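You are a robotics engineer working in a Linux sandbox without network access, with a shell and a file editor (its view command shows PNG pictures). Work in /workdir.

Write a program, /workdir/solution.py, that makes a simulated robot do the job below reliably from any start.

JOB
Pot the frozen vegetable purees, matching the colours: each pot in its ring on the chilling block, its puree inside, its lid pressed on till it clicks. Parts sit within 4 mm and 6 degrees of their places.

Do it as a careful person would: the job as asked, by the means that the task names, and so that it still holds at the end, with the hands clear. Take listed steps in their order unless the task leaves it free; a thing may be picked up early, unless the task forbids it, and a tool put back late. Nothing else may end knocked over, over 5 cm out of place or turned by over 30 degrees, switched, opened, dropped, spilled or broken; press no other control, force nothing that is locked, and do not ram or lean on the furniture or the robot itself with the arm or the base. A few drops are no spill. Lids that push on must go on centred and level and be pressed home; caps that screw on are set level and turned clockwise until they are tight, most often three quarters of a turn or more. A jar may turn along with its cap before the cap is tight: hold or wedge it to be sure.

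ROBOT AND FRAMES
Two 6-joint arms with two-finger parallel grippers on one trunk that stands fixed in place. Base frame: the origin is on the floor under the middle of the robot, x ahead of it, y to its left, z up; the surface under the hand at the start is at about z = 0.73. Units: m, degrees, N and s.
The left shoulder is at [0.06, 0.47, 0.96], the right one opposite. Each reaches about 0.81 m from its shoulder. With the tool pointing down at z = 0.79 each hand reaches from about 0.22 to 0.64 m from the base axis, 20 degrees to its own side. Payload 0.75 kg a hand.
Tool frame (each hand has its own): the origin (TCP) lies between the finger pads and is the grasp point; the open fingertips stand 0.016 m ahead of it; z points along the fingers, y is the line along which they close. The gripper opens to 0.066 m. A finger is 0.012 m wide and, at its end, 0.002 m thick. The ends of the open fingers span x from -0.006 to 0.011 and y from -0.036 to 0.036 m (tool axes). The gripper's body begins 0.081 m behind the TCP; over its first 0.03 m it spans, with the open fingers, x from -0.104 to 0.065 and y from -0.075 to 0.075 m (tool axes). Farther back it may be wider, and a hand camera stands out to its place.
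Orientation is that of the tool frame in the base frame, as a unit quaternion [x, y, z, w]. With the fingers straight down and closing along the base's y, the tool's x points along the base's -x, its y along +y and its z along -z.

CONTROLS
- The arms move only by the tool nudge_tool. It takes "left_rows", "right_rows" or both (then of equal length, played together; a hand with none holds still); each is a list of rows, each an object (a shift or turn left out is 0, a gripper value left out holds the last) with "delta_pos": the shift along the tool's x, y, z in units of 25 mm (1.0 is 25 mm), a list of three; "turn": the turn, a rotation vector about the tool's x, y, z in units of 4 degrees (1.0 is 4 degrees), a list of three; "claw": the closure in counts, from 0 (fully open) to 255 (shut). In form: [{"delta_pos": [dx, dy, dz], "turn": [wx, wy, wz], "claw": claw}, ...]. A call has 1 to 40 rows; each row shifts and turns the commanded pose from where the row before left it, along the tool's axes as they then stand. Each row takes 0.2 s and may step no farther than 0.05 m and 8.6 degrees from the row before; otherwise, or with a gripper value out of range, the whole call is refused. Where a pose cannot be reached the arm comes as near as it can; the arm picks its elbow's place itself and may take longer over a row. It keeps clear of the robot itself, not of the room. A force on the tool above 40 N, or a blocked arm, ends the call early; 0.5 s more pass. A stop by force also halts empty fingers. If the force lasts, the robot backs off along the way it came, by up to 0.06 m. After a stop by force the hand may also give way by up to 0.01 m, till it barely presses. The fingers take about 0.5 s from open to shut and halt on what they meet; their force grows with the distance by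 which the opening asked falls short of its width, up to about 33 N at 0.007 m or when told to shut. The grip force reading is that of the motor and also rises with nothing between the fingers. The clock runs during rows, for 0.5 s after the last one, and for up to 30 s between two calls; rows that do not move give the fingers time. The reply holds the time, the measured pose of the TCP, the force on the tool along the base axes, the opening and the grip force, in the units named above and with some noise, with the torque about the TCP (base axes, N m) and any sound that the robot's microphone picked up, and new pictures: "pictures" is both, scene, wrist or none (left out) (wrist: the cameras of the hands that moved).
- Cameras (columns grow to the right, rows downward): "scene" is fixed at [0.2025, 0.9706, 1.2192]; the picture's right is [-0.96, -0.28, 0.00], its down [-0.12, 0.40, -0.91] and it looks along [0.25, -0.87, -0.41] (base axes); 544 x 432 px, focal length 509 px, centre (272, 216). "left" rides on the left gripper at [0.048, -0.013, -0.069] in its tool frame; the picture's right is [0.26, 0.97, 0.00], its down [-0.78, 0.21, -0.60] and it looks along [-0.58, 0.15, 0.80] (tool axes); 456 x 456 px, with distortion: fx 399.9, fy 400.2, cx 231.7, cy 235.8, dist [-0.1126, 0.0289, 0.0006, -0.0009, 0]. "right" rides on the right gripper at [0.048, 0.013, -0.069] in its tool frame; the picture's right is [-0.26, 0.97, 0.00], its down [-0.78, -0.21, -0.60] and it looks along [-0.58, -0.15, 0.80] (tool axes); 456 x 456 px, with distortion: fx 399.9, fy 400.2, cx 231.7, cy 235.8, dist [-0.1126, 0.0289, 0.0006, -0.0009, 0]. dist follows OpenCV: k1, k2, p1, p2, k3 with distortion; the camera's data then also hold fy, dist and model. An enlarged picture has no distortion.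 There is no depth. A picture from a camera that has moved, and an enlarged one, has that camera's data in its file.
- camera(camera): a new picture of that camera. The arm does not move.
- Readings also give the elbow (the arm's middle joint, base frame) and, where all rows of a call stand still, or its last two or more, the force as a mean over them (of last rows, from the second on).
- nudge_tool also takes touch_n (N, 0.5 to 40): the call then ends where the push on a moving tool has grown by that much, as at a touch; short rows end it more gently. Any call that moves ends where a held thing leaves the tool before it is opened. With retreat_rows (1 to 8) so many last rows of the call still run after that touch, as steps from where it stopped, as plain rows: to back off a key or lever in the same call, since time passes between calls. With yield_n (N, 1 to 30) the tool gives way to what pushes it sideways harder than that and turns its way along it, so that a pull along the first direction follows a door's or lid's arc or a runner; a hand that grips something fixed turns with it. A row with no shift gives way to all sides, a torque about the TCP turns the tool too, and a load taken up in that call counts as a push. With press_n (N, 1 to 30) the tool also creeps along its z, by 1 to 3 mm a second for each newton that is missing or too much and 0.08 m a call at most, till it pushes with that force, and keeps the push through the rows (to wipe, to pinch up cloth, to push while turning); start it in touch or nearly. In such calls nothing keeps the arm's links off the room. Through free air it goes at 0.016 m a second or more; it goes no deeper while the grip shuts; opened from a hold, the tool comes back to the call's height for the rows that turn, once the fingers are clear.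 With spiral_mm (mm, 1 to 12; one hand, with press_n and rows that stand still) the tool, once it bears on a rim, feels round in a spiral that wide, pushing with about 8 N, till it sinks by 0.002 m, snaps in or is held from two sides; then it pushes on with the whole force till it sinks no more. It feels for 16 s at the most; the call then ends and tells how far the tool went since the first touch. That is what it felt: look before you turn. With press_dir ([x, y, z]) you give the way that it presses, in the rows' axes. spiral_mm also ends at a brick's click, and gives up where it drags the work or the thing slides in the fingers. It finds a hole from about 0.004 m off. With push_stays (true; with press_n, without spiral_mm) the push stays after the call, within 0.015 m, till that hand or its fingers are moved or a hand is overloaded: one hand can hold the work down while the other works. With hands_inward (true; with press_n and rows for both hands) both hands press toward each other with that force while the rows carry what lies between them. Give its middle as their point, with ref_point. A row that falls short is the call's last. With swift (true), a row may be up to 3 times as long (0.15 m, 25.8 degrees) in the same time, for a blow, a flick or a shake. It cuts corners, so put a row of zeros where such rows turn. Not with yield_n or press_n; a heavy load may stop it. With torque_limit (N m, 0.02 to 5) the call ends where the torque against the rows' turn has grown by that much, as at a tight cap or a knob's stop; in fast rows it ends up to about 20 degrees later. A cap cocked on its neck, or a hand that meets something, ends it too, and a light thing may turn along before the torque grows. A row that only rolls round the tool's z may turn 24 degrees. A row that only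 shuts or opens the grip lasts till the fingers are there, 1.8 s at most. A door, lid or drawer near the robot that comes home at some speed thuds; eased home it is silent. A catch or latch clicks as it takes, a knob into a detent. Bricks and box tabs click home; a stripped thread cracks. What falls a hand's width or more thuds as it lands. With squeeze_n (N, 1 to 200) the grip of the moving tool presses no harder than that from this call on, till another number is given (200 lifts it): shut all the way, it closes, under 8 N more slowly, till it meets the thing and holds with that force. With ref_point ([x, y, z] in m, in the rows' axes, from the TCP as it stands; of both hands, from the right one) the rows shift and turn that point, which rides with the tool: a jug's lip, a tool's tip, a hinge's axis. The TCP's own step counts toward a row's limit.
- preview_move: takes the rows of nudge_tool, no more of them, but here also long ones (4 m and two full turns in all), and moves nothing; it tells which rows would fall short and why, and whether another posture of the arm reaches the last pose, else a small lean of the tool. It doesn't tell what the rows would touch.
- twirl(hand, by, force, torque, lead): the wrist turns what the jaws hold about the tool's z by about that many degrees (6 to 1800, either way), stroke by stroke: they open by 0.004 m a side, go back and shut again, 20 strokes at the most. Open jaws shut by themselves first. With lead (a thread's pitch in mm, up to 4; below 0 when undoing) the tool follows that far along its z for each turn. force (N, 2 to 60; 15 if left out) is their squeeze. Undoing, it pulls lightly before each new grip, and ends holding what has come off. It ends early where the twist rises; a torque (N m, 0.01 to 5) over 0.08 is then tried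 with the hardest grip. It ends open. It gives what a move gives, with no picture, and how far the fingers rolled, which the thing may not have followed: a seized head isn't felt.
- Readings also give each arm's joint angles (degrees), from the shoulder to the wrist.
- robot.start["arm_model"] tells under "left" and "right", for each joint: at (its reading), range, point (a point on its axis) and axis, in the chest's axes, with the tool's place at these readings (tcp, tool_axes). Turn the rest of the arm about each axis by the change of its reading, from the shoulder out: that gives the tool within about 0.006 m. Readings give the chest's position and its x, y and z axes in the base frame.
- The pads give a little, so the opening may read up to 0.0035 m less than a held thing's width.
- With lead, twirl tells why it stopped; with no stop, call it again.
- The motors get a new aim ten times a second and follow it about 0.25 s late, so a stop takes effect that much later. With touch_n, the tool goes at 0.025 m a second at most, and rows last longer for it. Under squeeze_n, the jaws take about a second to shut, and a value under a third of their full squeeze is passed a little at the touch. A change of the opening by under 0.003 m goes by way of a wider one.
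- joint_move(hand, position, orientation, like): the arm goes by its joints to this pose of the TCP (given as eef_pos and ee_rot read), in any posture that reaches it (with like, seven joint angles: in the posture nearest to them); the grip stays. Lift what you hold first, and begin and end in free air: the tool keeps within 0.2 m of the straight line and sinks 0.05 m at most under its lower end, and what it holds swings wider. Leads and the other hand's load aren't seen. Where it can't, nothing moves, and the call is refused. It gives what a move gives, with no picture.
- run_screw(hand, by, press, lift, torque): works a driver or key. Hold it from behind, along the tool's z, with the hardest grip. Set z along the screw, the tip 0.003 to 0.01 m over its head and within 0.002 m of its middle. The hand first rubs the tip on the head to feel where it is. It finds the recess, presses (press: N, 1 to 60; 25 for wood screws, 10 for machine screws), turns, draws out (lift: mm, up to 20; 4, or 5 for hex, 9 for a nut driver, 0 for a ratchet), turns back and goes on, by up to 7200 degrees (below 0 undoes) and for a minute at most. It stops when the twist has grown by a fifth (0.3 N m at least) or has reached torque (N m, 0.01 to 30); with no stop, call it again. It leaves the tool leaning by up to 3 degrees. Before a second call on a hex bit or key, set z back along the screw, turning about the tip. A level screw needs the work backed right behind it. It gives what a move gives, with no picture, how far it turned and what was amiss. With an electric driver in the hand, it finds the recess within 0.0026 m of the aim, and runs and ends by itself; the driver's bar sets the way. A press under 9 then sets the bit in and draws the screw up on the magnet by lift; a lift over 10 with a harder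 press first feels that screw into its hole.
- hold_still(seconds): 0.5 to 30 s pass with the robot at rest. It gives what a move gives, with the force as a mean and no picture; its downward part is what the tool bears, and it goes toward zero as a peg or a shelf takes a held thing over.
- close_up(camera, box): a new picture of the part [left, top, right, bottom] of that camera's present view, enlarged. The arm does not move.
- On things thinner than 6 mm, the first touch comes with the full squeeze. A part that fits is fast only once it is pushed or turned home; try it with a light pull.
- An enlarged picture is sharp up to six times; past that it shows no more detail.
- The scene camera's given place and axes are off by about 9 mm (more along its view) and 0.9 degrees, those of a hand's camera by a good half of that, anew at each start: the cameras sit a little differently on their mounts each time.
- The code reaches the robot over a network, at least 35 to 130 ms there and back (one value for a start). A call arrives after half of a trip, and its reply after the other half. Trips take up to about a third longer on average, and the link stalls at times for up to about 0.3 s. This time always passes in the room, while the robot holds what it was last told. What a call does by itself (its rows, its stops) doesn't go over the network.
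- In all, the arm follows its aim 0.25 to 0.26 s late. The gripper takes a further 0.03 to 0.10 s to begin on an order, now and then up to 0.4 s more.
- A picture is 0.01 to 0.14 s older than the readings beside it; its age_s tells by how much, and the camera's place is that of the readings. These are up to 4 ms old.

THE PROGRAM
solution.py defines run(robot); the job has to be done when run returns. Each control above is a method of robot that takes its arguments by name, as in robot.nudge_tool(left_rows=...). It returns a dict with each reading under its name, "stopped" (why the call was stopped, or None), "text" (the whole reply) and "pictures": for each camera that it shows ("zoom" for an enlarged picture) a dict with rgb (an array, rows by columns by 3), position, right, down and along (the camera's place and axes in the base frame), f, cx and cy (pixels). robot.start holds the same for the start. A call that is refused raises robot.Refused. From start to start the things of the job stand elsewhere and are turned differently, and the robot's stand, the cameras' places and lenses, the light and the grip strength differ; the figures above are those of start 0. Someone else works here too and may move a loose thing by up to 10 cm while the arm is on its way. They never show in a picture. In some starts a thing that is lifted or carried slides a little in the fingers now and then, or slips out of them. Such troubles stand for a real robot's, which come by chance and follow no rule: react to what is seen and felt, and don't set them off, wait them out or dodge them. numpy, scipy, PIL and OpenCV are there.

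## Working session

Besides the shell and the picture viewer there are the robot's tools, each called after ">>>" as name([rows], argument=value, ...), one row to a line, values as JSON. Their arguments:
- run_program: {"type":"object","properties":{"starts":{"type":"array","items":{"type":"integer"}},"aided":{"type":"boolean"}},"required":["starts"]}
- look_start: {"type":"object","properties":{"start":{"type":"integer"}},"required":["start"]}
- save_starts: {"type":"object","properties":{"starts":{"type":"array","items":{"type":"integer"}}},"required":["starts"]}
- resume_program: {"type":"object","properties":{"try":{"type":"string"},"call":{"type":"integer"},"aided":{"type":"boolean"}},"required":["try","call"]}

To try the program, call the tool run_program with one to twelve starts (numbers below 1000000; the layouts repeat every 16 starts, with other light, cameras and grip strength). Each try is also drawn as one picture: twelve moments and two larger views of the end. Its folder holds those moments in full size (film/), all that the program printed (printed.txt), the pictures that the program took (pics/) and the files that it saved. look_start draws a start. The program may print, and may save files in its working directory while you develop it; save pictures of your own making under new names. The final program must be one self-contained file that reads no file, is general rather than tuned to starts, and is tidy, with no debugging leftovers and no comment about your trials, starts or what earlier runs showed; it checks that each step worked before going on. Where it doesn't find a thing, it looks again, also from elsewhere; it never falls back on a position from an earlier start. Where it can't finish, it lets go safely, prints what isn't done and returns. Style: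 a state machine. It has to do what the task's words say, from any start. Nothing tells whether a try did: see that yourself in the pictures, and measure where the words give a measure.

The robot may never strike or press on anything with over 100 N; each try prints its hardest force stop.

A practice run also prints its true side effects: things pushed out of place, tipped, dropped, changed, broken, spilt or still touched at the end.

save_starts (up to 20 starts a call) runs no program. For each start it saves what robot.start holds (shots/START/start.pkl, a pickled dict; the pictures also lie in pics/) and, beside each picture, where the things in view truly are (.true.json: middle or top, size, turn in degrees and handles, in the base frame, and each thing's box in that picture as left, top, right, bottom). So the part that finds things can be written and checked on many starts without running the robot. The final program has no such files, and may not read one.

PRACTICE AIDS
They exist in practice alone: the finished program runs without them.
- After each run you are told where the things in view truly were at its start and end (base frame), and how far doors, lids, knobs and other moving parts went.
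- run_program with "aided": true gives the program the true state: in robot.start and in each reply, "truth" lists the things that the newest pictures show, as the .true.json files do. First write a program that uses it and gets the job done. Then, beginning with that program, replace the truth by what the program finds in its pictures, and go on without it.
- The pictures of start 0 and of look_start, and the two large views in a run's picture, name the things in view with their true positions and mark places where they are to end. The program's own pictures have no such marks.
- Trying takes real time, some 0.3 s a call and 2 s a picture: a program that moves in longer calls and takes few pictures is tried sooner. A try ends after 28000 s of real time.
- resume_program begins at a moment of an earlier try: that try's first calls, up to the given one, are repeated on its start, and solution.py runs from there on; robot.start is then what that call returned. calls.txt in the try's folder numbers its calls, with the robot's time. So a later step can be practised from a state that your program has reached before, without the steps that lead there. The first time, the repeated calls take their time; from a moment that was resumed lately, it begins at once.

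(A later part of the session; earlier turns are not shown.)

>>> run_program(starts=[36,37,38,39,40,41,42,43,44,45,46,47], aided=true)

```text
start 36: the program ran to its end; ended at 1817 s after 1134 calls; force stops 0; side effects: none; picture: runs/020_start36/film.png
truly, at the start (base frame, m): chilling block middle [0.546, -0.009, 0.74], turned -96.0 degrees; orange freezer pot middle [0.713, 0.427, 0.752], turned -134.0 degrees; frozen carrot puree middle [0.44, -0.246, 0.754], turned 107.0 degrees; green freezer pot middle [0.608, 0.334, 0.761], turned -23.0 degrees; frozen pea puree middle [0.362, -0.128, 0.745], turned -83.0 degrees; red freezer pot middle [0.301, 0.38, 0.752], turned 88.0 degrees; frozen tomato puree middle [0.566, 0.515, 0.745], turned 140.0 degrees; yellow freezer pot middle [0.474, 0.254, 0.761], turned 76.0 degrees; frozen pumpkin puree middle [0.491, 0.334, 0.754], turned 70.0 degrees; white freezer pot middle [0.352, 0.298, 0.757], turned -39.0 degrees; frozen potato puree middle [0.408, -0.489, 0.745], turned -62.0 degrees; purple freezer pot middle [0.453, 0.419, 0.761], turned 79.0 degrees; frozen beetroot puree middle [0.37, -0.012, 0.745], turned -87.0 degrees; orange pot lid middle [0.621, -0.515, 0.738], turned 81.0 degrees; green pot lid middle [0.337, -0.252, 0.738], turned 45.0 degrees; red pot lid middle [0.621, -0.248, 0.747], turned -61.0 degrees
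truly, at the end (base frame, m): chilling block middle [0.551, -0.006, 0.74], turned -95.0 degrees; orange freezer pot middle [0.602, 0.071, 0.758], turned -165.0 degrees; frozen carrot puree middle [0.602, 0.071, 0.755], turned 162.0 degrees; green freezer pot middle [0.594, -0.008, 0.758], turned -21.0 degrees; red freezer pot middle [0.584, -0.092, 0.758], turned 26.0 degrees; yellow freezer pot middle [0.517, 0.081, 0.758], turned 72.0 degrees; frozen pumpkin puree middle [0.518, 0.082, 0.755], turned 44.0 degrees; white freezer pot middle [0.508, -0.003, 0.758], turned 7.0 degrees; purple freezer pot middle [0.5, -0.084, 0.758], turned 80.0 degrees; orange pot lid middle [0.66, 0.055, 0.75], turned -8.0 degrees; green pot lid middle [0.594, -0.008, 0.776], turned 18.0 degrees; red pot lid middle [0.584, -0.092, 0.776], turned -75.0 degrees; yellow pot lid middle [0.529, 0.005, 0.776], turned -54.0 degrees; white pot lid middle [0.596, -0.011, 0.791], turned 91.0 degrees; purple pot lid middle [0.535, -0.352, 0.747], turned 95.0 degrees; beech board middle [0.514, 0.311, 0.734], turned -93.0 degrees
[1134] !!! Not done: green lid, orange lid, purple lid, white lid, yellow lid | real 2973 s, cpu 127 s, calls 1134

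start 37: the program ran to its end; ended at 1494 s after 895 calls; force stops 0; side effects: none; picture: runs/020_start37/film.png
truly, at the start (base frame, m): chilling block middle [0.553, 0.009, 0.74], turned -97.0 degrees; orange freezer pot middle [0.587, 0.296, 0.761], turned 10.0 degrees; frozen carrot puree middle [0.4, 0.099, 0.745], turned -123.0 degrees; green freezer pot middle [0.759, 0.282, 0.752], turned -37.0 degrees; frozen pea puree middle [0.375, -0.203, 0.75], turned 2.0 degrees; red freezer pot middle [0.425, 0.492, 0.752], turned -103.0 degrees; frozen tomato puree middle [0.618, 0.504, 0.745], turned 22.0 degrees; yellow freezer pot middle [0.479, 0.215, 0.761], turned 49.0 degrees; frozen pumpkin puree middle [0.299, 0.361, 0.745], turned -3.0 degrees; white freezer pot middle [0.73, 0.382, 0.752], turned -46.0 degrees; frozen potato puree middle [0.557, -0.169, 0.754], turned -132.0 degrees; purple freezer pot middle [0.288, 0.172, 0.752], turned 18.0 degrees; frozen beetroot puree middle [0.33, -0.007, 0.745], turned -109.0 degrees; orange pot lid middle [0.544, -0.392, 0.747], turned -126.0 degrees; green pot lid middle [0.543, -0.5, 0.738], turned -58.0 degrees; red pot lid middle [0.376, -0.112, 0.738], turned -104.0 degrees
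truly, at the end (base frame, m): chilling block middle [0.555, 0.011, 0.74], turned -98.0 degrees; orange freezer pot middle [0.607, 0.087, 0.758], turned 6.0 degrees; green freezer pot middle [0.596, 0.006, 0.758], turned -55.0 degrees; red freezer pot middle [0.587, -0.075, 0.758], turned 174.0 degrees; yellow freezer pot middle [0.523, 0.097, 0.758], turned 35.0 degrees; white freezer pot middle [0.515, 0.018, 0.758], turned -87.0 degrees; purple freezer pot middle [0.504, -0.064, 0.758], turned -8.0 degrees; orange pot lid middle [0.607, 0.087, 0.776], turned -42.0 degrees; green pot lid middle [0.596, 0.006, 0.776], turned -9.0 degrees; red pot lid middle [0.587, -0.075, 0.776], turned -99.0 degrees; yellow pot lid middle [0.523, 0.097, 0.776], turned -52.0 degrees; white pot lid middle [0.515, 0.018, 0.776], turned 139.0 degrees; purple pot lid middle [0.504, -0.064, 0.776], turned -148.0 degrees; beech board middle [0.53, -0.305, 0.734], turned -90.0 degrees; beech board middle [0.53, 0.305, 0.734], turned -90.0 degrees
[895] !!! All six pots are filled and their lids have clicked. | real 2345 s, cpu 101 s, calls 895

start 38: the program ran to its end; ended at 1322 s after 883 calls; force stops 0; side effects: none; picture: runs/020_start38/film.png
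truly, at the start (base frame, m): chilling block middle [0.48, -0.002, 0.74], turned 1.0 degrees; orange freezer pot middle [0.323, 0.17, 0.752], turned 26.0 degrees; frozen carrot puree middle [0.368, -0.507, 0.745], turned -98.0 degrees; green freezer pot middle [0.759, 0.411, 0.752], turned 87.0 degrees; frozen pea puree middle [0.352, -0.391, 0.745], turned -21.0 degrees; red freezer pot middle [0.449, 0.431, 0.761], turned 102.0 degrees; frozen tomato puree middle [0.603, 0.414, 0.754], turned -85.0 degrees; yellow freezer pot middle [0.522, 0.31, 0.761], turned 12.0 degrees; frozen pumpkin puree middle [0.296, 0.254, 0.745], turned 44.0 degrees; white freezer pot middle [0.541, 0.436, 0.761], turned -173.0 degrees; frozen potato puree middle [0.45, -0.274, 0.754], turned 75.0 degrees; purple freezer pot middle [0.689, 0.32, 0.757], turned -2.0 degrees; frozen beetroot puree middle [0.317, 0.326, 0.745], turned -85.0 degrees; orange pot lid middle [0.728, -0.463, 0.738], turned -70.0 degrees; green pot lid middle [0.558, -0.506, 0.738], turned -25.0 degrees; red pot lid middle [0.473, -0.151, 0.744], turned 160.0 degrees
truly, at the end (base frame, m): chilling block middle [0.487, 0.005, 0.74], turned 0.0 degrees; orange freezer pot middle [0.405, 0.045, 0.758], turned 43.0 degrees; frozen carrot puree middle [0.406, 0.042, 0.755], turned -154.0 degrees; green freezer pot middle [0.488, 0.048, 0.758], turned 36.0 degrees; frozen pea puree middle [0.49, 0.049, 0.755], turned -86.0 degrees; red freezer pot middle [0.568, 0.046, 0.758], turned 81.0 degrees; yellow freezer pot middle [0.406, -0.038, 0.758], turned -28.0 degrees; frozen pumpkin puree middle [0.405, -0.038, 0.755], turned 43.0 degrees; white freezer pot middle [0.487, -0.037, 0.758], turned 149.0 degrees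; frozen potato puree middle [0.489, -0.035, 0.755], turned 72.0 degrees; purple freezer pot middle [0.568, -0.038, 0.758], turned 170.0 degrees; orange pot lid middle [0.42, -0.126, 0.738], turned 112.0 degrees; green pot lid middle [0.488, 0.048, 0.776], turned 59.0 degrees; red pot lid middle [0.568, 0.046, 0.776], turned 140.0 degrees; yellow pot lid middle [0.406, -0.038, 0.776], turned -60.0 degrees; white pot lid middle [0.487, -0.037, 0.776], turned -19.0 degrees
[883] !!! Not done: orange lid | real 2110 s, cpu 97 s, calls 883

start 39: the program ran to its end; ended at 1479 s after 947 calls; force stops 0; side effects: none; picture: runs/020_start39/film.png
truly, at the start (base frame, m): chilling block middle [0.507, 0.008, 0.74], turned -94.0 degrees; orange freezer pot middle [0.516, 0.366, 0.761], turned -61.0 degrees; frozen carrot puree middle [0.507, -0.336, 0.754], turned 63.0 degrees; green freezer pot middle [0.56, 0.472, 0.756], turned -167.0 degrees; frozen pea puree middle [0.466, -0.417, 0.754], turned 85.0 degrees; red freezer pot middle [0.329, 0.134, 0.752], turned 107.0 degrees; frozen tomato puree middle [0.76, 0.372, 0.745], turned 179.0 degrees; yellow freezer pot middle [0.668, 0.468, 0.757], turned -104.0 degrees; frozen pumpkin puree middle [0.43, 0.348, 0.754], turned -59.0 degrees; white freezer pot middle [0.371, 0.427, 0.758], turned 47.0 degrees; frozen potato puree middle [0.277, -0.278, 0.745], turned -82.0 degrees; purple freezer pot middle [0.719, 0.279, 0.752], turned 42.0 degrees; frozen beetroot puree middle [0.472, 0.203, 0.754], turned -153.0 degrees; orange pot lid middle [0.766, -0.364, 0.738], turned 152.0 degrees; green pot lid middle [0.36, -0.197, 0.738], turned -150.0 degrees; red pot lid middle [0.615,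 -0.394, 0.747], turned -163.0 degrees
truly, at the end (base frame, m): chilling block middle [0.508, 0.006, 0.74], turned -94.0 degrees; orange freezer pot middle [0.555, 0.085, 0.758], turned -68.0 degrees; green freezer pot middle [0.549, 0.002, 0.758], turned 163.0 degrees; red freezer pot middle [0.544, -0.077, 0.758], turned 71.0 degrees; yellow freezer pot middle [0.471, 0.09, 0.758], turned -158.0 degrees; white freezer pot middle [0.467, 0.009, 0.758], turned 77.0 degrees; purple freezer pot middle [0.46, -0.073, 0.758], turned 9.0 degrees; orange pot lid middle [0.555, 0.085, 0.776], turned -64.0 degrees; green pot lid middle [0.549, 0.002, 0.776], turned 160.0 degrees; red pot lid middle [0.544, -0.077, 0.776], turned -154.0 degrees; yellow pot lid middle [0.471, 0.09, 0.776], turned 10.0 degrees; white pot lid middle [0.467, 0.009, 0.776], turned -154.0 degrees; purple pot lid middle [0.46, -0.073, 0.776], turned 77.0 degrees; pepper shaker middle [0.3, 0.75, 0.774], turned -110.0 degrees; beech board middle [0.527, 0.309, 0.734], turned -89.0 degrees; beech board middle [0.53, -0.305, 0.734], turned -90.0 degrees
[947] !!! All six pots are filled and their lids have clicked. | real 2332 s, cpu 100 s, calls 947

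start 40: the program ran to its end; ended at 1336 s after 831 calls; force stops 0; side effects: none; picture: runs/020_start40/film.png
truly, at the start (base frame, m): chilling block middle [0.448, -0.003, 0.74], turned 99.0 degrees; orange freezer pot middle [0.376, 0.389, 0.758], turned 96.0 degrees; frozen carrot puree middle [0.647, -0.374, 0.754], turned -7.0 degrees; green freezer pot middle [0.693, 0.361, 0.756], turned 158.0 degrees; frozen pea puree middle [0.45, -0.332, 0.754], turned 21.0 degrees; red freezer pot middle [0.421, 0.507, 0.752], turned -140.0 degrees; frozen tomato puree middle [0.319, 0.224, 0.745], turned -73.0 degrees; yellow freezer pot middle [0.775, 0.436, 0.752], turned -67.0 degrees; frozen pumpkin puree middle [0.601, 0.519, 0.745], turned 92.0 degrees; white freezer pot middle [0.523, 0.509, 0.752], turned -9.0 degrees; frozen potato puree middle [0.29, -0.154, 0.745], turned -156.0 degrees; purple freezer pot middle [0.518, 0.41, 0.761], turned 109.0 degrees; frozen beetroot puree middle [0.61, 0.287, 0.754], turned 29.0 degrees; orange pot lid middle [0.547, -0.354, 0.747], turned 81.0 degrees; green pot lid middle [0.612, -0.024, 0.738], turned 58.0 degrees; red pot lid middle [0.612, 0.111, 0.738], turned -107.0 degrees
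truly, at the end (base frame, m): chilling block middle [0.451, 0.0, 0.74], turned 99.0 degrees; orange freezer pot middle [0.42, -0.089, 0.758], turned 120.0 degrees; green freezer pot middle [0.41, -0.005, 0.758], turned 60.0 degrees; red freezer pot middle [0.396, 0.074, 0.758], turned 171.0 degrees; white freezer pot middle [0.493, 0.007, 0.758], turned -74.0 degrees; purple freezer pot middle [0.479, 0.088, 0.758], turned 89.0 degrees; orange pot lid middle [0.42, -0.089, 0.776], turned 148.0 degrees; green pot lid middle [0.41, -0.005, 0.776], turned 96.0 degrees; red pot lid middle [0.396, 0.074, 0.776], turned 156.0 degrees; purple pot lid middle [0.479, 0.088, 0.776], turned -53.0 degrees; beech board middle [0.53, 0.305, 0.734], turned -90.0 degrees; beech board middle [0.53, -0.305, 0.734], turned -90.0 degrees
[831] !!! All six pots are filled and their lids have clicked. | real 2143 s, cpu 84 s, calls 831

start 41: the program ran to its end; ended at 1459 s after 884 calls; force stops 0; side effects: none; picture: runs/020_start41/film.png
truly, at the start (base frame, m): chilling block middle [0.571, 0.007, 0.74], turned -89.0 degrees; orange freezer pot middle [0.393, 0.146, 0.757], turned 164.0 degrees; frozen carrot puree middle [0.463, -0.422, 0.754], turned -100.0 degrees; green freezer pot middle [0.511, 0.491, 0.752], turned -86.0 degrees; frozen pea puree middle [0.546, -0.228, 0.754], turned 153.0 degrees; red freezer pot middle [0.441, 0.308, 0.761], turned -31.0 degrees; frozen tomato puree middle [0.442, 0.415, 0.754], turned 75.0 degrees; yellow freezer pot middle [0.61, 0.294, 0.761], turned -149.0 degrees; frozen pumpkin puree middle [0.71, 0.27, 0.745], turned -129.0 degrees; white freezer pot middle [0.531, 0.266, 0.761], turned -173.0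 degrees; frozen potato puree middle [0.332, -0.179, 0.745], turned 70.0 degrees; purple freezer pot middle [0.306, 0.191, 0.752], turned 3.0 degrees; frozen beetroot puree middle [0.373, 0.027, 0.745], turned -116.0 degrees; orange pot lid middle [0.67, -0.492, 0.738], turned 167.0 degrees; green pot lid middle [0.281, -0.299, 0.738], turned -82.0 degrees; red pot lid middle [0.432, -0.312, 0.747], turned -180.0 degrees
truly, at the end (base frame, m): chilling block middle [0.575, 0.008, 0.74], turned -89.0 degrees; orange freezer pot middle [0.615, 0.09, 0.758], turned -168.0 degrees; green freezer pot middle [0.617, 0.009, 0.758], turned -72.0 degrees; red freezer pot middle [0.617, -0.074, 0.758], turned 171.0 degrees; yellow freezer pot middle [0.531, 0.09, 0.758], turned -162.0 degrees; white freezer pot middle [0.532, 0.005, 0.758], turned 167.0 degrees; purple freezer pot middle [0.535, -0.075, 0.758], turned -13.0 degrees; orange pot lid middle [0.615, 0.089, 0.776], turned -114.0 degrees; green pot lid middle [0.617, 0.009, 0.776], turned 76.0 degrees; red pot lid middle [0.617, -0.074, 0.776], turned 141.0 degrees; yellow pot lid middle [0.531, 0.09, 0.776], turned 107.0 degrees; white pot lid middle [0.532, 0.005, 0.776], turned 48.0 degrees; purple pot lid middle [0.535, -0.075, 0.776], turned -85.0 degrees; beech board middle [0.53, 0.305, 0.734], turned -90.0 degrees; beech board middle [0.53, -0.305, 0.734], turned -90.0 degrees
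[884] !!! All six pots are filled and their lids have clicked. | real 2238 s, cpu 109 s, calls 884

start 42: the program ran to its end; ended at 1242 s after 777 calls; force stops 0; side effects: none; picture: runs/020_start42/film.png
truly, at the start (base frame, m): chilling block middle [0.53, 0.0, 0.74], turned -90.0 degrees; orange freezer pot middle [0.485, 0.312, 0.761], turned 3.0 degrees; frozen carrot puree middle [0.458, -0.463, 0.75], turned 31.0 degrees; green freezer pot middle [0.386, 0.489, 0.752], turned 166.0 degrees; frozen pea puree middle [0.772, -0.402, 0.745], turned -60.0 degrees; red freezer pot middle [0.536, 0.508, 0.752], turned -57.0 degrees; frozen tomato puree middle [0.628, 0.387, 0.754], turned -142.0 degrees; yellow freezer pot middle [0.375, 0.302, 0.758], turned 64.0 degrees; frozen pumpkin puree middle [0.315, 0.15, 0.745], turned 58.0 degrees; white freezer pot middle [0.748, 0.4, 0.752], turned -87.0 degrees; frozen potato puree middle [0.36, -0.042, 0.745], turned 109.0 degrees; purple freezer pot middle [0.66, 0.305, 0.761], turned 105.0 degrees; frozen beetroot puree middle [0.479, 0.401, 0.754], turned 62.0 degrees; orange pot lid middle [0.523, -0.175, 0.747], turned -170.0 degrees; green pot lid middle [0.336, -0.3, 0.738], turned 149.0 degrees; red pot lid middle [0.342, 0.071, 0.738], turned -157.0 degrees
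truly, at the end (base frame, m): chilling block middle [0.531, 0.001, 0.74], turned -90.0 degrees; orange freezer pot middle [0.575, 0.081, 0.758], turned 0.0 degrees; green freezer pot middle [0.575, 0.0, 0.758], turned -179.0 degrees; red freezer pot middle [0.572, -0.082, 0.758], turned -137.0 degrees; yellow freezer pot middle [0.488, 0.081, 0.758], turned 127.0 degrees; frozen pumpkin puree middle [0.488, 0.082, 0.755], turned 102.0 degrees; white freezer pot middle [0.488, 0.0, 0.758], turned -120.0 degrees; purple freezer pot middle [0.488, -0.082, 0.758], turned 98.0 degrees; orange pot lid middle [0.575, 0.081, 0.776], turned -113.0 degrees; green pot lid middle [0.575, 0.0, 0.776], turned 2.0 degrees; red pot lid middle [0.572, -0.082, 0.776], turned -179.0 degrees; yellow pot lid middle [0.488, 0.081, 0.776], turned -45.0 degrees; white pot lid middle [0.488, 0.0, 0.776], turned -139.0 degrees; purple pot lid middle [0.488, -0.082, 0.776], turned 9.0 degrees; beech board middle [0.53, 0.305, 0.734], turned -90.0 degrees; beech board middle [0.53, -0.305, 0.734], turned -90.0 degrees
[777] !!! All six pots are filled and their lids have clicked. | real 1948 s, cpu 89 s, calls 777

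start 43: the program ran to its end; ended at 1284 s after 896 calls; force stops 0; side effects: none; picture: runs/020_start43/film.png
truly, at the start (base frame, m): chilling block middle [0.382, 0.018, 0.74], turned -1.0 degrees; orange freezer pot middle [0.369, 0.184, 0.757], turned 38.0 degrees; frozen carrot puree middle [0.362, -0.125, 0.745], turned 0.0 degrees; green freezer pot middle [0.424, 0.466, 0.757], turned -5.0 degrees; frozen pea puree middle [0.331, -0.3, 0.745], turned -94.0 degrees; red freezer pot middle [0.559, 0.436, 0.761], turned -98.0 degrees; frozen tomato puree middle [0.474, 0.3, 0.754], turned 145.0 degrees; yellow freezer pot middle [0.616, 0.014, 0.752], turned 164.0 degrees; frozen pumpkin puree middle [0.561, 0.101, 0.745], turned -107.0 degrees; white freezer pot middle [0.715, 0.521, 0.752], turned 6.0 degrees; frozen potato puree middle [0.479, -0.317, 0.754], turned 85.0 degrees; purple freezer pot middle [0.6, 0.353, 0.761], turned -93.0 degrees; frozen beetroot puree middle [0.317, 0.4, 0.745], turned 95.0 degrees; orange pot lid middle [0.612, -0.244, 0.747], turned 69.0 degrees; green pot lid middle [0.305, -0.377, 0.738], turned 65.0 degrees; red pot lid middle [0.48, -0.177, 0.747], turned 117.0 degrees
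truly, at the end (base frame, m): chilling block middle [0.375, 0.006, 0.74], turned -3.0 degrees; orange freezer pot middle [0.296, 0.052, 0.758], turned 5.0 degrees; frozen carrot puree middle [0.297, 0.054, 0.755], turned 11.0 degrees; green freezer pot middle [0.378, 0.047, 0.758], turned -78.0 degrees; frozen pea puree middle [0.377, 0.049, 0.755], turned -98.0 degrees; red freezer pot middle [0.458, 0.044, 0.758], turned -142.0 degrees; yellow freezer pot middle [0.291, -0.032, 0.758], turned 149.0 degrees; frozen pumpkin puree middle [0.292, -0.033, 0.755], turned -158.0 degrees; white freezer pot middle [0.374, -0.035, 0.758], turned -56.0 degrees; frozen potato puree middle [0.374, -0.034, 0.755], turned 105.0 degrees; purple freezer pot middle [0.449, -0.039, 0.765], turned -146.0 degrees; frozen beetroot puree middle [0.451, -0.04, 0.762], turned 87.0 degrees; green pot lid middle [0.378, 0.047, 0.776], turned 61.0 degrees; red pot lid middle [0.458, 0.044, 0.776], turned 138.0 degrees; white pot lid middle [0.374, -0.035, 0.776], turned 166.0 degrees; purple pot lid middle [0.456, -0.039, 0.781], turned -88.0 degrees
[896] !!! Not done: purple lid, yellow lid | real 2187 s, cpu 73 s, calls 896

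start 44: the program ran to its end; ended at 1457 s after 903 calls; force stops 0; side effects: none; picture: runs/020_start44/film.png
truly, at the start (base frame, m): chilling block middle [0.546, 0.018, 0.74], turned -94.0 degrees; orange freezer pot middle [0.391, 0.215, 0.761], turned -19.0 degrees; frozen carrot puree middle [0.462, -0.338, 0.754], turned 96.0 degrees; green freezer pot middle [0.632, 0.301, 0.761], turned 7.0 degrees; frozen pea puree middle [0.432, -0.178, 0.754], turned 7.0 degrees; red freezer pot middle [0.403, 0.029, 0.752], turned 119.0 degrees; frozen tomato puree middle [0.325, 0.068, 0.745], turned -57.0 degrees; yellow freezer pot middle [0.526, 0.325, 0.761], turned 170.0 degrees; frozen pumpkin puree middle [0.444, 0.316, 0.754], turned 60.0 degrees; white freezer pot middle [0.422, 0.511, 0.752], turned 85.0 degrees; frozen potato puree middle [0.594, -0.393, 0.754], turned 90.0 degrees; purple freezer pot middle [0.75, 0.44, 0.752], turned -36.0 degrees; frozen beetroot puree middle [0.314, 0.47, 0.745], turned -114.0 degrees; orange pot lid middle [0.728, -0.291, 0.738], turned 96.0 degrees; green pot lid middle [0.488, -0.463, 0.743], turned -157.0 degrees; red pot lid middle [0.528, -0.175, 0.747], turned -107.0 degrees
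truly, at the end (base frame, m): chilling block middle [0.549, 0.021, 0.74], turned -93.0 degrees; orange freezer pot middle [0.595, 0.101, 0.758], turned 15.0 degrees; green freezer pot middle [0.59, 0.018, 0.758], turned 2.0 degrees; red freezer pot middle [0.587, -0.063, 0.758], turned 97.0 degrees; yellow freezer pot middle [0.511, 0.104, 0.758], turned 154.0 degrees; white freezer pot middle [0.506, 0.022, 0.758], turned 34.0 degrees; purple freezer pot middle [0.502, -0.06, 0.758], turned -89.0 degrees; orange pot lid middle [0.595, 0.101, 0.776], turned -136.0 degrees; green pot lid middle [0.59, 0.018, 0.776], turned 10.0 degrees; red pot lid middle [0.587, -0.063, 0.776], turned -102.0 degrees; yellow pot lid middle [0.511, 0.104, 0.776], turned 142.0 degrees; white pot lid middle [0.506, 0.022, 0.776], turned -3.0 degrees; purple pot lid middle [0.502, -0.06, 0.776], turned -13.0 degrees; beech board middle [0.53, 0.305, 0.734], turned -90.0 degrees; beech board middle [0.53, -0.305, 0.734], turned -90.0 degrees
[903] !!! All six pots are filled and their lids have clicked. | real 2331 s, cpu 95 s, calls 903

start 45: the program ran to its end; ended at 1233 s after 793 calls; force stops 0; side effects: none; picture: runs/020_start45/film.png
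truly, at the start (base frame, m): chilling block middle [0.46, -0.024, 0.74], turned 11.0 degrees; orange freezer pot middle [0.355, 0.235, 0.752], turned 132.0 degrees; green freezer pot middle [0.524, 0.147, 0.757], turned 122.0 degrees; frozen pea puree middle [0.647, -0.386, 0.754], turned 2.0 degrees; red freezer pot middle [0.386, 0.318, 0.761], turned -94.0 degrees; frozen tomato puree middle [0.617, 0.173, 0.754], turned -157.0 degrees; yellow freezer pot middle [0.687, 0.34, 0.757], turned 172.0 degrees; frozen pumpkin puree middle [0.537, 0.458, 0.75], turned 97.0 degrees; white freezer pot middle [0.539, 0.277, 0.761], turned -101.0 degrees; frozen potato puree middle [0.536, -0.21, 0.754], turned 105.0 degrees; purple freezer pot middle [0.382, 0.145, 0.757], turned 14.0 degrees; frozen beetroot puree middle [0.393, 0.439, 0.754], turned -10.0 degrees; orange pot lid middle [0.603, -0.528, 0.738], turned 171.0 degrees; green pot lid middle [0.54, -0.296, 0.747], turned 157.0 degrees; red pot lid middle [0.29, -0.196, 0.738], turned 163.0 degrees; yellow pot lid middle [0.447, -0.29, 0.747], turned 116.0 degrees
truly, at the end (base frame, m): chilling block middle [0.461, -0.023, 0.74], turned 11.0 degrees; orange freezer pot middle [0.372, 0.001, 0.758], turned 94.0 degrees; green freezer pot middle [0.454, 0.018, 0.758], turned 123.0 degrees; frozen pea puree middle [0.455, 0.02, 0.755], turned 37.0 degrees; yellow freezer pot middle [0.389, -0.08, 0.758], turned 122.0 degrees; white freezer pot middle [0.468, -0.063, 0.758], turned -124.0 degrees; purple freezer pot middle [0.549, -0.048, 0.758], turned 10.0 degrees; orange pot lid middle [0.372, 0.001, 0.776], turned -127.0 degrees; green pot lid middle [0.454, 0.018, 0.776], turned 104.0 degrees; red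 pot lid middle [0.532, 0.035, 0.776], turned -129.0 degrees; yellow pot lid middle [0.389, -0.08, 0.776], turned 153.0 degrees; white pot lid middle [0.468, -0.063, 0.776], turned -70.0 degrees; purple pot lid middle [0.549, -0.048, 0.776], turned 90.0 degrees; beech board middle [0.53, -0.305, 0.734], turned -90.0 degrees; beech board middle [0.525, 0.303, 0.734], turned -91.0 degrees
[793] !!! All six pots are filled and their lids have clicked. | real 2002 s, cpu 78 s, calls 793

start 46: the program ran to its end; ended at 1263 s after 795 calls; force stops 0; side effects: none; picture: runs/020_start46/film.png
truly, at the start (base frame, m): chilling block middle [0.535, 0.005, 0.74], turned -92.0 degrees; orange freezer pot middle [0.452, 0.284, 0.761], turned -135.0 degrees; frozen carrot puree middle [0.407, -0.471, 0.745], turned 44.0 degrees; green freezer pot middle [0.604, 0.508, 0.752], turned -123.0 degrees; frozen pea puree middle [0.504, -0.405, 0.754], turned 101.0 degrees; red freezer pot middle [0.371, 0.192, 0.757], turned -83.0 degrees; frozen tomato puree middle [0.53, 0.185, 0.754], turned 83.0 degrees; yellow freezer pot middle [0.277, 0.284, 0.752], turned 93.0 degrees; frozen pumpkin puree middle [0.683, 0.299, 0.75], turned 12.0 degrees; white freezer pot middle [0.514, 0.459, 0.758], turned 75.0 degrees; frozen potato puree middle [0.551, -0.575, 0.745], turned -10.0 degrees; purple freezer pot middle [0.777, 0.346, 0.752], turned -107.0 degrees; frozen beetroot puree middle [0.394, 0.05, 0.745], turned -74.0 degrees; orange pot lid middle [0.56, -0.281, 0.747], turned -70.0 degrees; green pot lid middle [0.361, -0.319, 0.738], turned 89.0 degrees; red pot lid middle [0.299, -0.153, 0.738], turned -146.0 degrees
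truly, at the end (base frame, m): chilling block middle [0.537, 0.006, 0.74], turned -92.0 degrees; orange freezer pot middle [0.582, 0.086, 0.758], turned -114.0 degrees; green freezer pot middle [0.579, 0.005, 0.758], turned -106.0 degrees; red freezer pot middle [0.576, -0.078, 0.758], turned -133.0 degrees; yellow freezer pot middle [0.496, 0.088, 0.758], turned 132.0 degrees; white freezer pot middle [0.496, 0.008, 0.758], turned 11.0 degrees; purple freezer pot middle [0.492, -0.075, 0.758], turned -132.0 degrees; orange pot lid middle [0.582, 0.086, 0.776], turned 32.0 degrees; green pot lid middle [0.579, 0.005, 0.776], turned -20.0 degrees; red pot lid middle [0.576, -0.078, 0.776], turned 155.0 degrees; yellow pot lid middle [0.496, 0.088, 0.776], turned 173.0 degrees; white pot lid middle [0.496, 0.008, 0.776], turned -15.0 degrees; purple pot lid middle [0.492, -0.075, 0.776], turned 138.0 degrees; beech board middle [0.53, -0.305, 0.734], turned -90.0 degrees; beech board middle [0.53, 0.305, 0.734], turned -90.0 degrees
[795] !!! All six pots are filled and their lids have clicked. | real 1999 s, cpu 87 s, calls 795

start 47: the program ran to its end; ended at 1304 s after 893 calls; force stops 0; side effects: none; picture: runs/020_start47/film.png
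truly, at the start (base frame, m): chilling block middle [0.393, -0.019, 0.74], turned 176.0 degrees; orange freezer pot middle [0.377, 0.436, 0.758], turned 99.0 degrees; frozen carrot puree middle [0.348, -0.182, 0.75], turned -124.0 degrees; green freezer pot middle [0.561, 0.423, 0.761], turned -162.0 degrees; frozen pea puree middle [0.336, -0.347, 0.745], turned -155.0 degrees; red freezer pot middle [0.705, 0.481, 0.752], turned -163.0 degrees; frozen tomato puree middle [0.767, 0.407, 0.745], turned 59.0 degrees; yellow freezer pot middle [0.46, 0.425, 0.761], turned 4.0 degrees; frozen pumpkin puree middle [0.45, 0.148, 0.75], turned 127.0 degrees; white freezer pot middle [0.36, 0.204, 0.752], turned -160.0 degrees; frozen potato puree middle [0.7, -0.412, 0.745], turned -168.0 degrees; purple freezer pot middle [0.737, 0.308, 0.752], turned -20.0 degrees; frozen beetroot puree middle [0.527, 0.349, 0.754], turned -78.0 degrees; orange pot lid middle [0.317, -0.258, 0.738], turned -79.0 degrees; green pot lid middle [0.444, -0.379, 0.747], turned 90.0 degrees; red pot lid middle [0.773, -0.378, 0.738], turned 178.0 degrees
truly, at the end (base frame, m): chilling block middle [0.386, -0.024, 0.74], turned 177.0 degrees; orange freezer pot middle [0.467, -0.069, 0.758], turned -129.0 degrees; frozen carrot puree middle [0.464, -0.07, 0.755], turned 166.0 degrees; green freezer pot middle [0.384, -0.065, 0.758], turned 168.0 degrees; frozen pea puree middle [0.384, -0.064, 0.755], turned -137.0 degrees; red freezer pot middle [0.301, -0.063, 0.758], turned 130.0 degrees; yellow freezer pot middle [0.471, 0.014, 0.758], turned -29.0 degrees; frozen pumpkin puree middle [0.472, 0.015, 0.755], turned 126.0 degrees; white freezer pot middle [0.387, 0.018, 0.758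], turned -155.0 degrees; frozen potato puree middle [0.384, 0.016, 0.755], turned -109.0 degrees; purple freezer pot middle [0.307, 0.023, 0.758], turned -156.0 degrees; orange pot lid middle [0.467, -0.069, 0.776], turned -83.0 degrees; green pot lid middle [0.384, -0.065, 0.776], turned 132.0 degrees; red pot lid middle [0.301, -0.063, 0.776], turned -39.0 degrees; yellow pot lid middle [0.471, 0.014, 0.776], turned -173.0 degrees; white pot lid middle [0.387, 0.018, 0.776], turned 64.0 degrees
[893] !!! All six pots are filled and their lids have clicked. | real 2195 s, cpu 79 s, calls 893
```

```bash
cd /workdir && python3 dev/r_trials.py 020; for s in 36 37 38 39 40 41 42 43 44 45 46 47; do echo "== $s"; grep -h '!!!' runs/020_start$s/notes.txt | cut -c1-170; done
```

```text
0 inch n 50 ok 32 clicked 0 dt 4.0 fin [-0.1 -0.2 -6.7] [ 1.0  0.8  2.0] pivot>7: 3 snap 7 / 7
5 inch n 53 ok 43 clicked 0 dt 4.8 fin [ 0.5 -0.1 -7.4] [ 0.9  0.9  2.2] pivot>7: 1 snap 9 / 9
5 sweep n 57 ok 26 clicked 0 dt 3.4 fin [-0.0  0.5 -7.7] [ 1.6  1.3  2.6] pivot>7: 7 snap 8 / 8
6 both n 57 ok 29 clicked 0 dt 4.2 fin [ 0.9  0.5 -9.2] [ 1.1  1.4  2.1] pivot>7: 3 snap 12 / 12
8 inch n 52 ok 46 clicked 0 dt 3.9 fin [ 0.5 -0.0 -7.4] [ 1.0  0.7  1.4] pivot>7: 2 snap 18 / 18
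8 sweep n 58 ok 38 clicked 0 dt 3.4 fin [ 0.5 -0.0 -7.7] [ 1.6  1.2  2.4] pivot>7: 9 snap 12 / 12
== 36
[122] !!! orange pot, grasp: it does not show under the hand
[640] !!! orange lid, aim: the block is not where it was
[644] !!! orange lid, aim: the block is not where it was
[658] !!! orange lid, find_block: the block does not show
[672] !!! orange lid, find_block: the block does not show
[687] !!! orange lid, find_block: the block does not show
[701] !!! orange lid, aim: the block is not where it was
[721] !!! blocked orange lid [0.525 0.072 0.75 ] [-0. -0. -1.]
[723] !!! blocked purple lid [ 0.506 -0.094  0.749] [-0. -0. -1.]
[861] !!! white lid, aim: the block is not where it was
[867] !!! white lid, aim: the block is not where it was
[873] !!! white lid, aim: the block is not where it was
[899] !!! white lid, aim: the hand would not line up
[951] !!! white lid, press: enough
[1005] !!! yellow lid, aim: the block is not where it was
[1009] !!! yellow lid, aim: the block is not where it was
[1019] !!! yellow lid, find_block: the block does not show
[1029] !!! yellow lid, find_block: the block does not show
[1040] !!! yellow lid, find_block: the block does not show
[1050] !!! yellow lid, find_block: the block does not show
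[1122] !!! blocked yellow lid [0.665 0.053 0.743] [ 0.376 -0.076  0.924]
[1134] !!! Not done: green lid, orange lid, purple lid, white lid, yellow lid
== 37
[241] !!! red puree, grasp: it does not show under the hand
[416] !!! red lid, carry: it cannot be set down as it is held
[782] !!! yellow lid, carry: it cannot be set down as it is held
[895] !!! All six pots are filled and their lids have clicked.
== 38
[341] !!! yellow puree, grasp: it does not show under the hand
[521] !!! orange lid, aim: the block is not where it was
[535] !!! orange lid, find_block: the block does not show
[549] !!! orange lid, find_block: the block does not show
[563] !!! orange lid, find_block: the block does not show
[577] !!! orange lid, find_block: the block does not show
[592] !!! orange lid, find_block: the block does not show
[634] !!! blocked orange lid [ 0.421 -0.126  0.74 ] [-0. -0. -1.]
[702] !!! blocked orange lid [ 0.423 -0.126  0.74 ] [-0. -0. -1.]
[713] !!! white lid, aim: the block is not where it was
[798] !!! blocked orange lid [ 0.423 -0.127  0.74 ] [-0. -0. -1.]
[871] !!! blocked orange lid [ 0.423 -0.127  0.74 ] [-0. -0. -1.]
[883] !!! Not done: orange lid
== 39
[490] !!! green lid, carry: it cannot be set down as it is held
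[870] !!! yellow lid, carry: it cannot be set down as it is held
[947] !!! All six pots are filled and their lids have clicked.
== 40
[117] !!! purple pot, grasp: it does not show under the hand
[538] !!! orange lid, aim: the block is not where it was
[590] !!! purple lid, carry: it cannot be set down as it is held
[616] !!! purple lid, aim: the block is not where it was
[831] !!! All six pots are filled and their lids have clicked.
== 41
[68] !!! red pot, grasp: it does not show under the hand
[483] !!! green lid, carry: it cannot be set down as it is held
[884] !!! All six pots are filled and their lids have clicked.
== 42
[352] !!! yellow puree, grasp: it does not show under the hand
[777] !!! All six pots are filled and their lids have clicked.
== 43
[173] !!! yellow pot, grasp: the fingers met something on the way down
[854] !!! yellow lid, press: enough
[872] !!! red lid, inspect: the block is not where it was
[876] !!! red lid, inspect: the block is not where it was
[896] !!! Not done: purple lid, yellow lid
== 44
[391] !!! red lid, carry: it cannot be set down as it is held
[584] !!! orange lid, aim: the block is not where it was
[903] !!! All six pots are filled and their lids have clicked.
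== 45
[52] !!! red pot, grasp: the fingers did not close on it
[299] !!! white puree, carry: stopped in row 8 (right hand): the held thing left the tool; the commanded pose is now the measured one
[395] !!! red lid, carry: it cannot be set down as it is held
[793] !!! All six pots are filled and their lids have clicked.
== 46
[734] !!! yellow lid, carry: it cannot be set down as it is held
[795] !!! All six pots are filled and their lids have clicked.
== 47
[154] !!! white pot, grasp: it does not show under the hand
[726] !!! yellow lid, aim: the block is not where it was
[732] !!! yellow lid, aim: the block is not where it was
[736] !!! yellow lid, aim: the block is not where it was
[750] !!! yellow lid, find_block: the block does not show
[764] !!! yellow lid, find_block: the block does not show
[778] !!! yellow lid, find_block: the block does not show
[893] !!! All six pots are filled and their lids have clicked.
```

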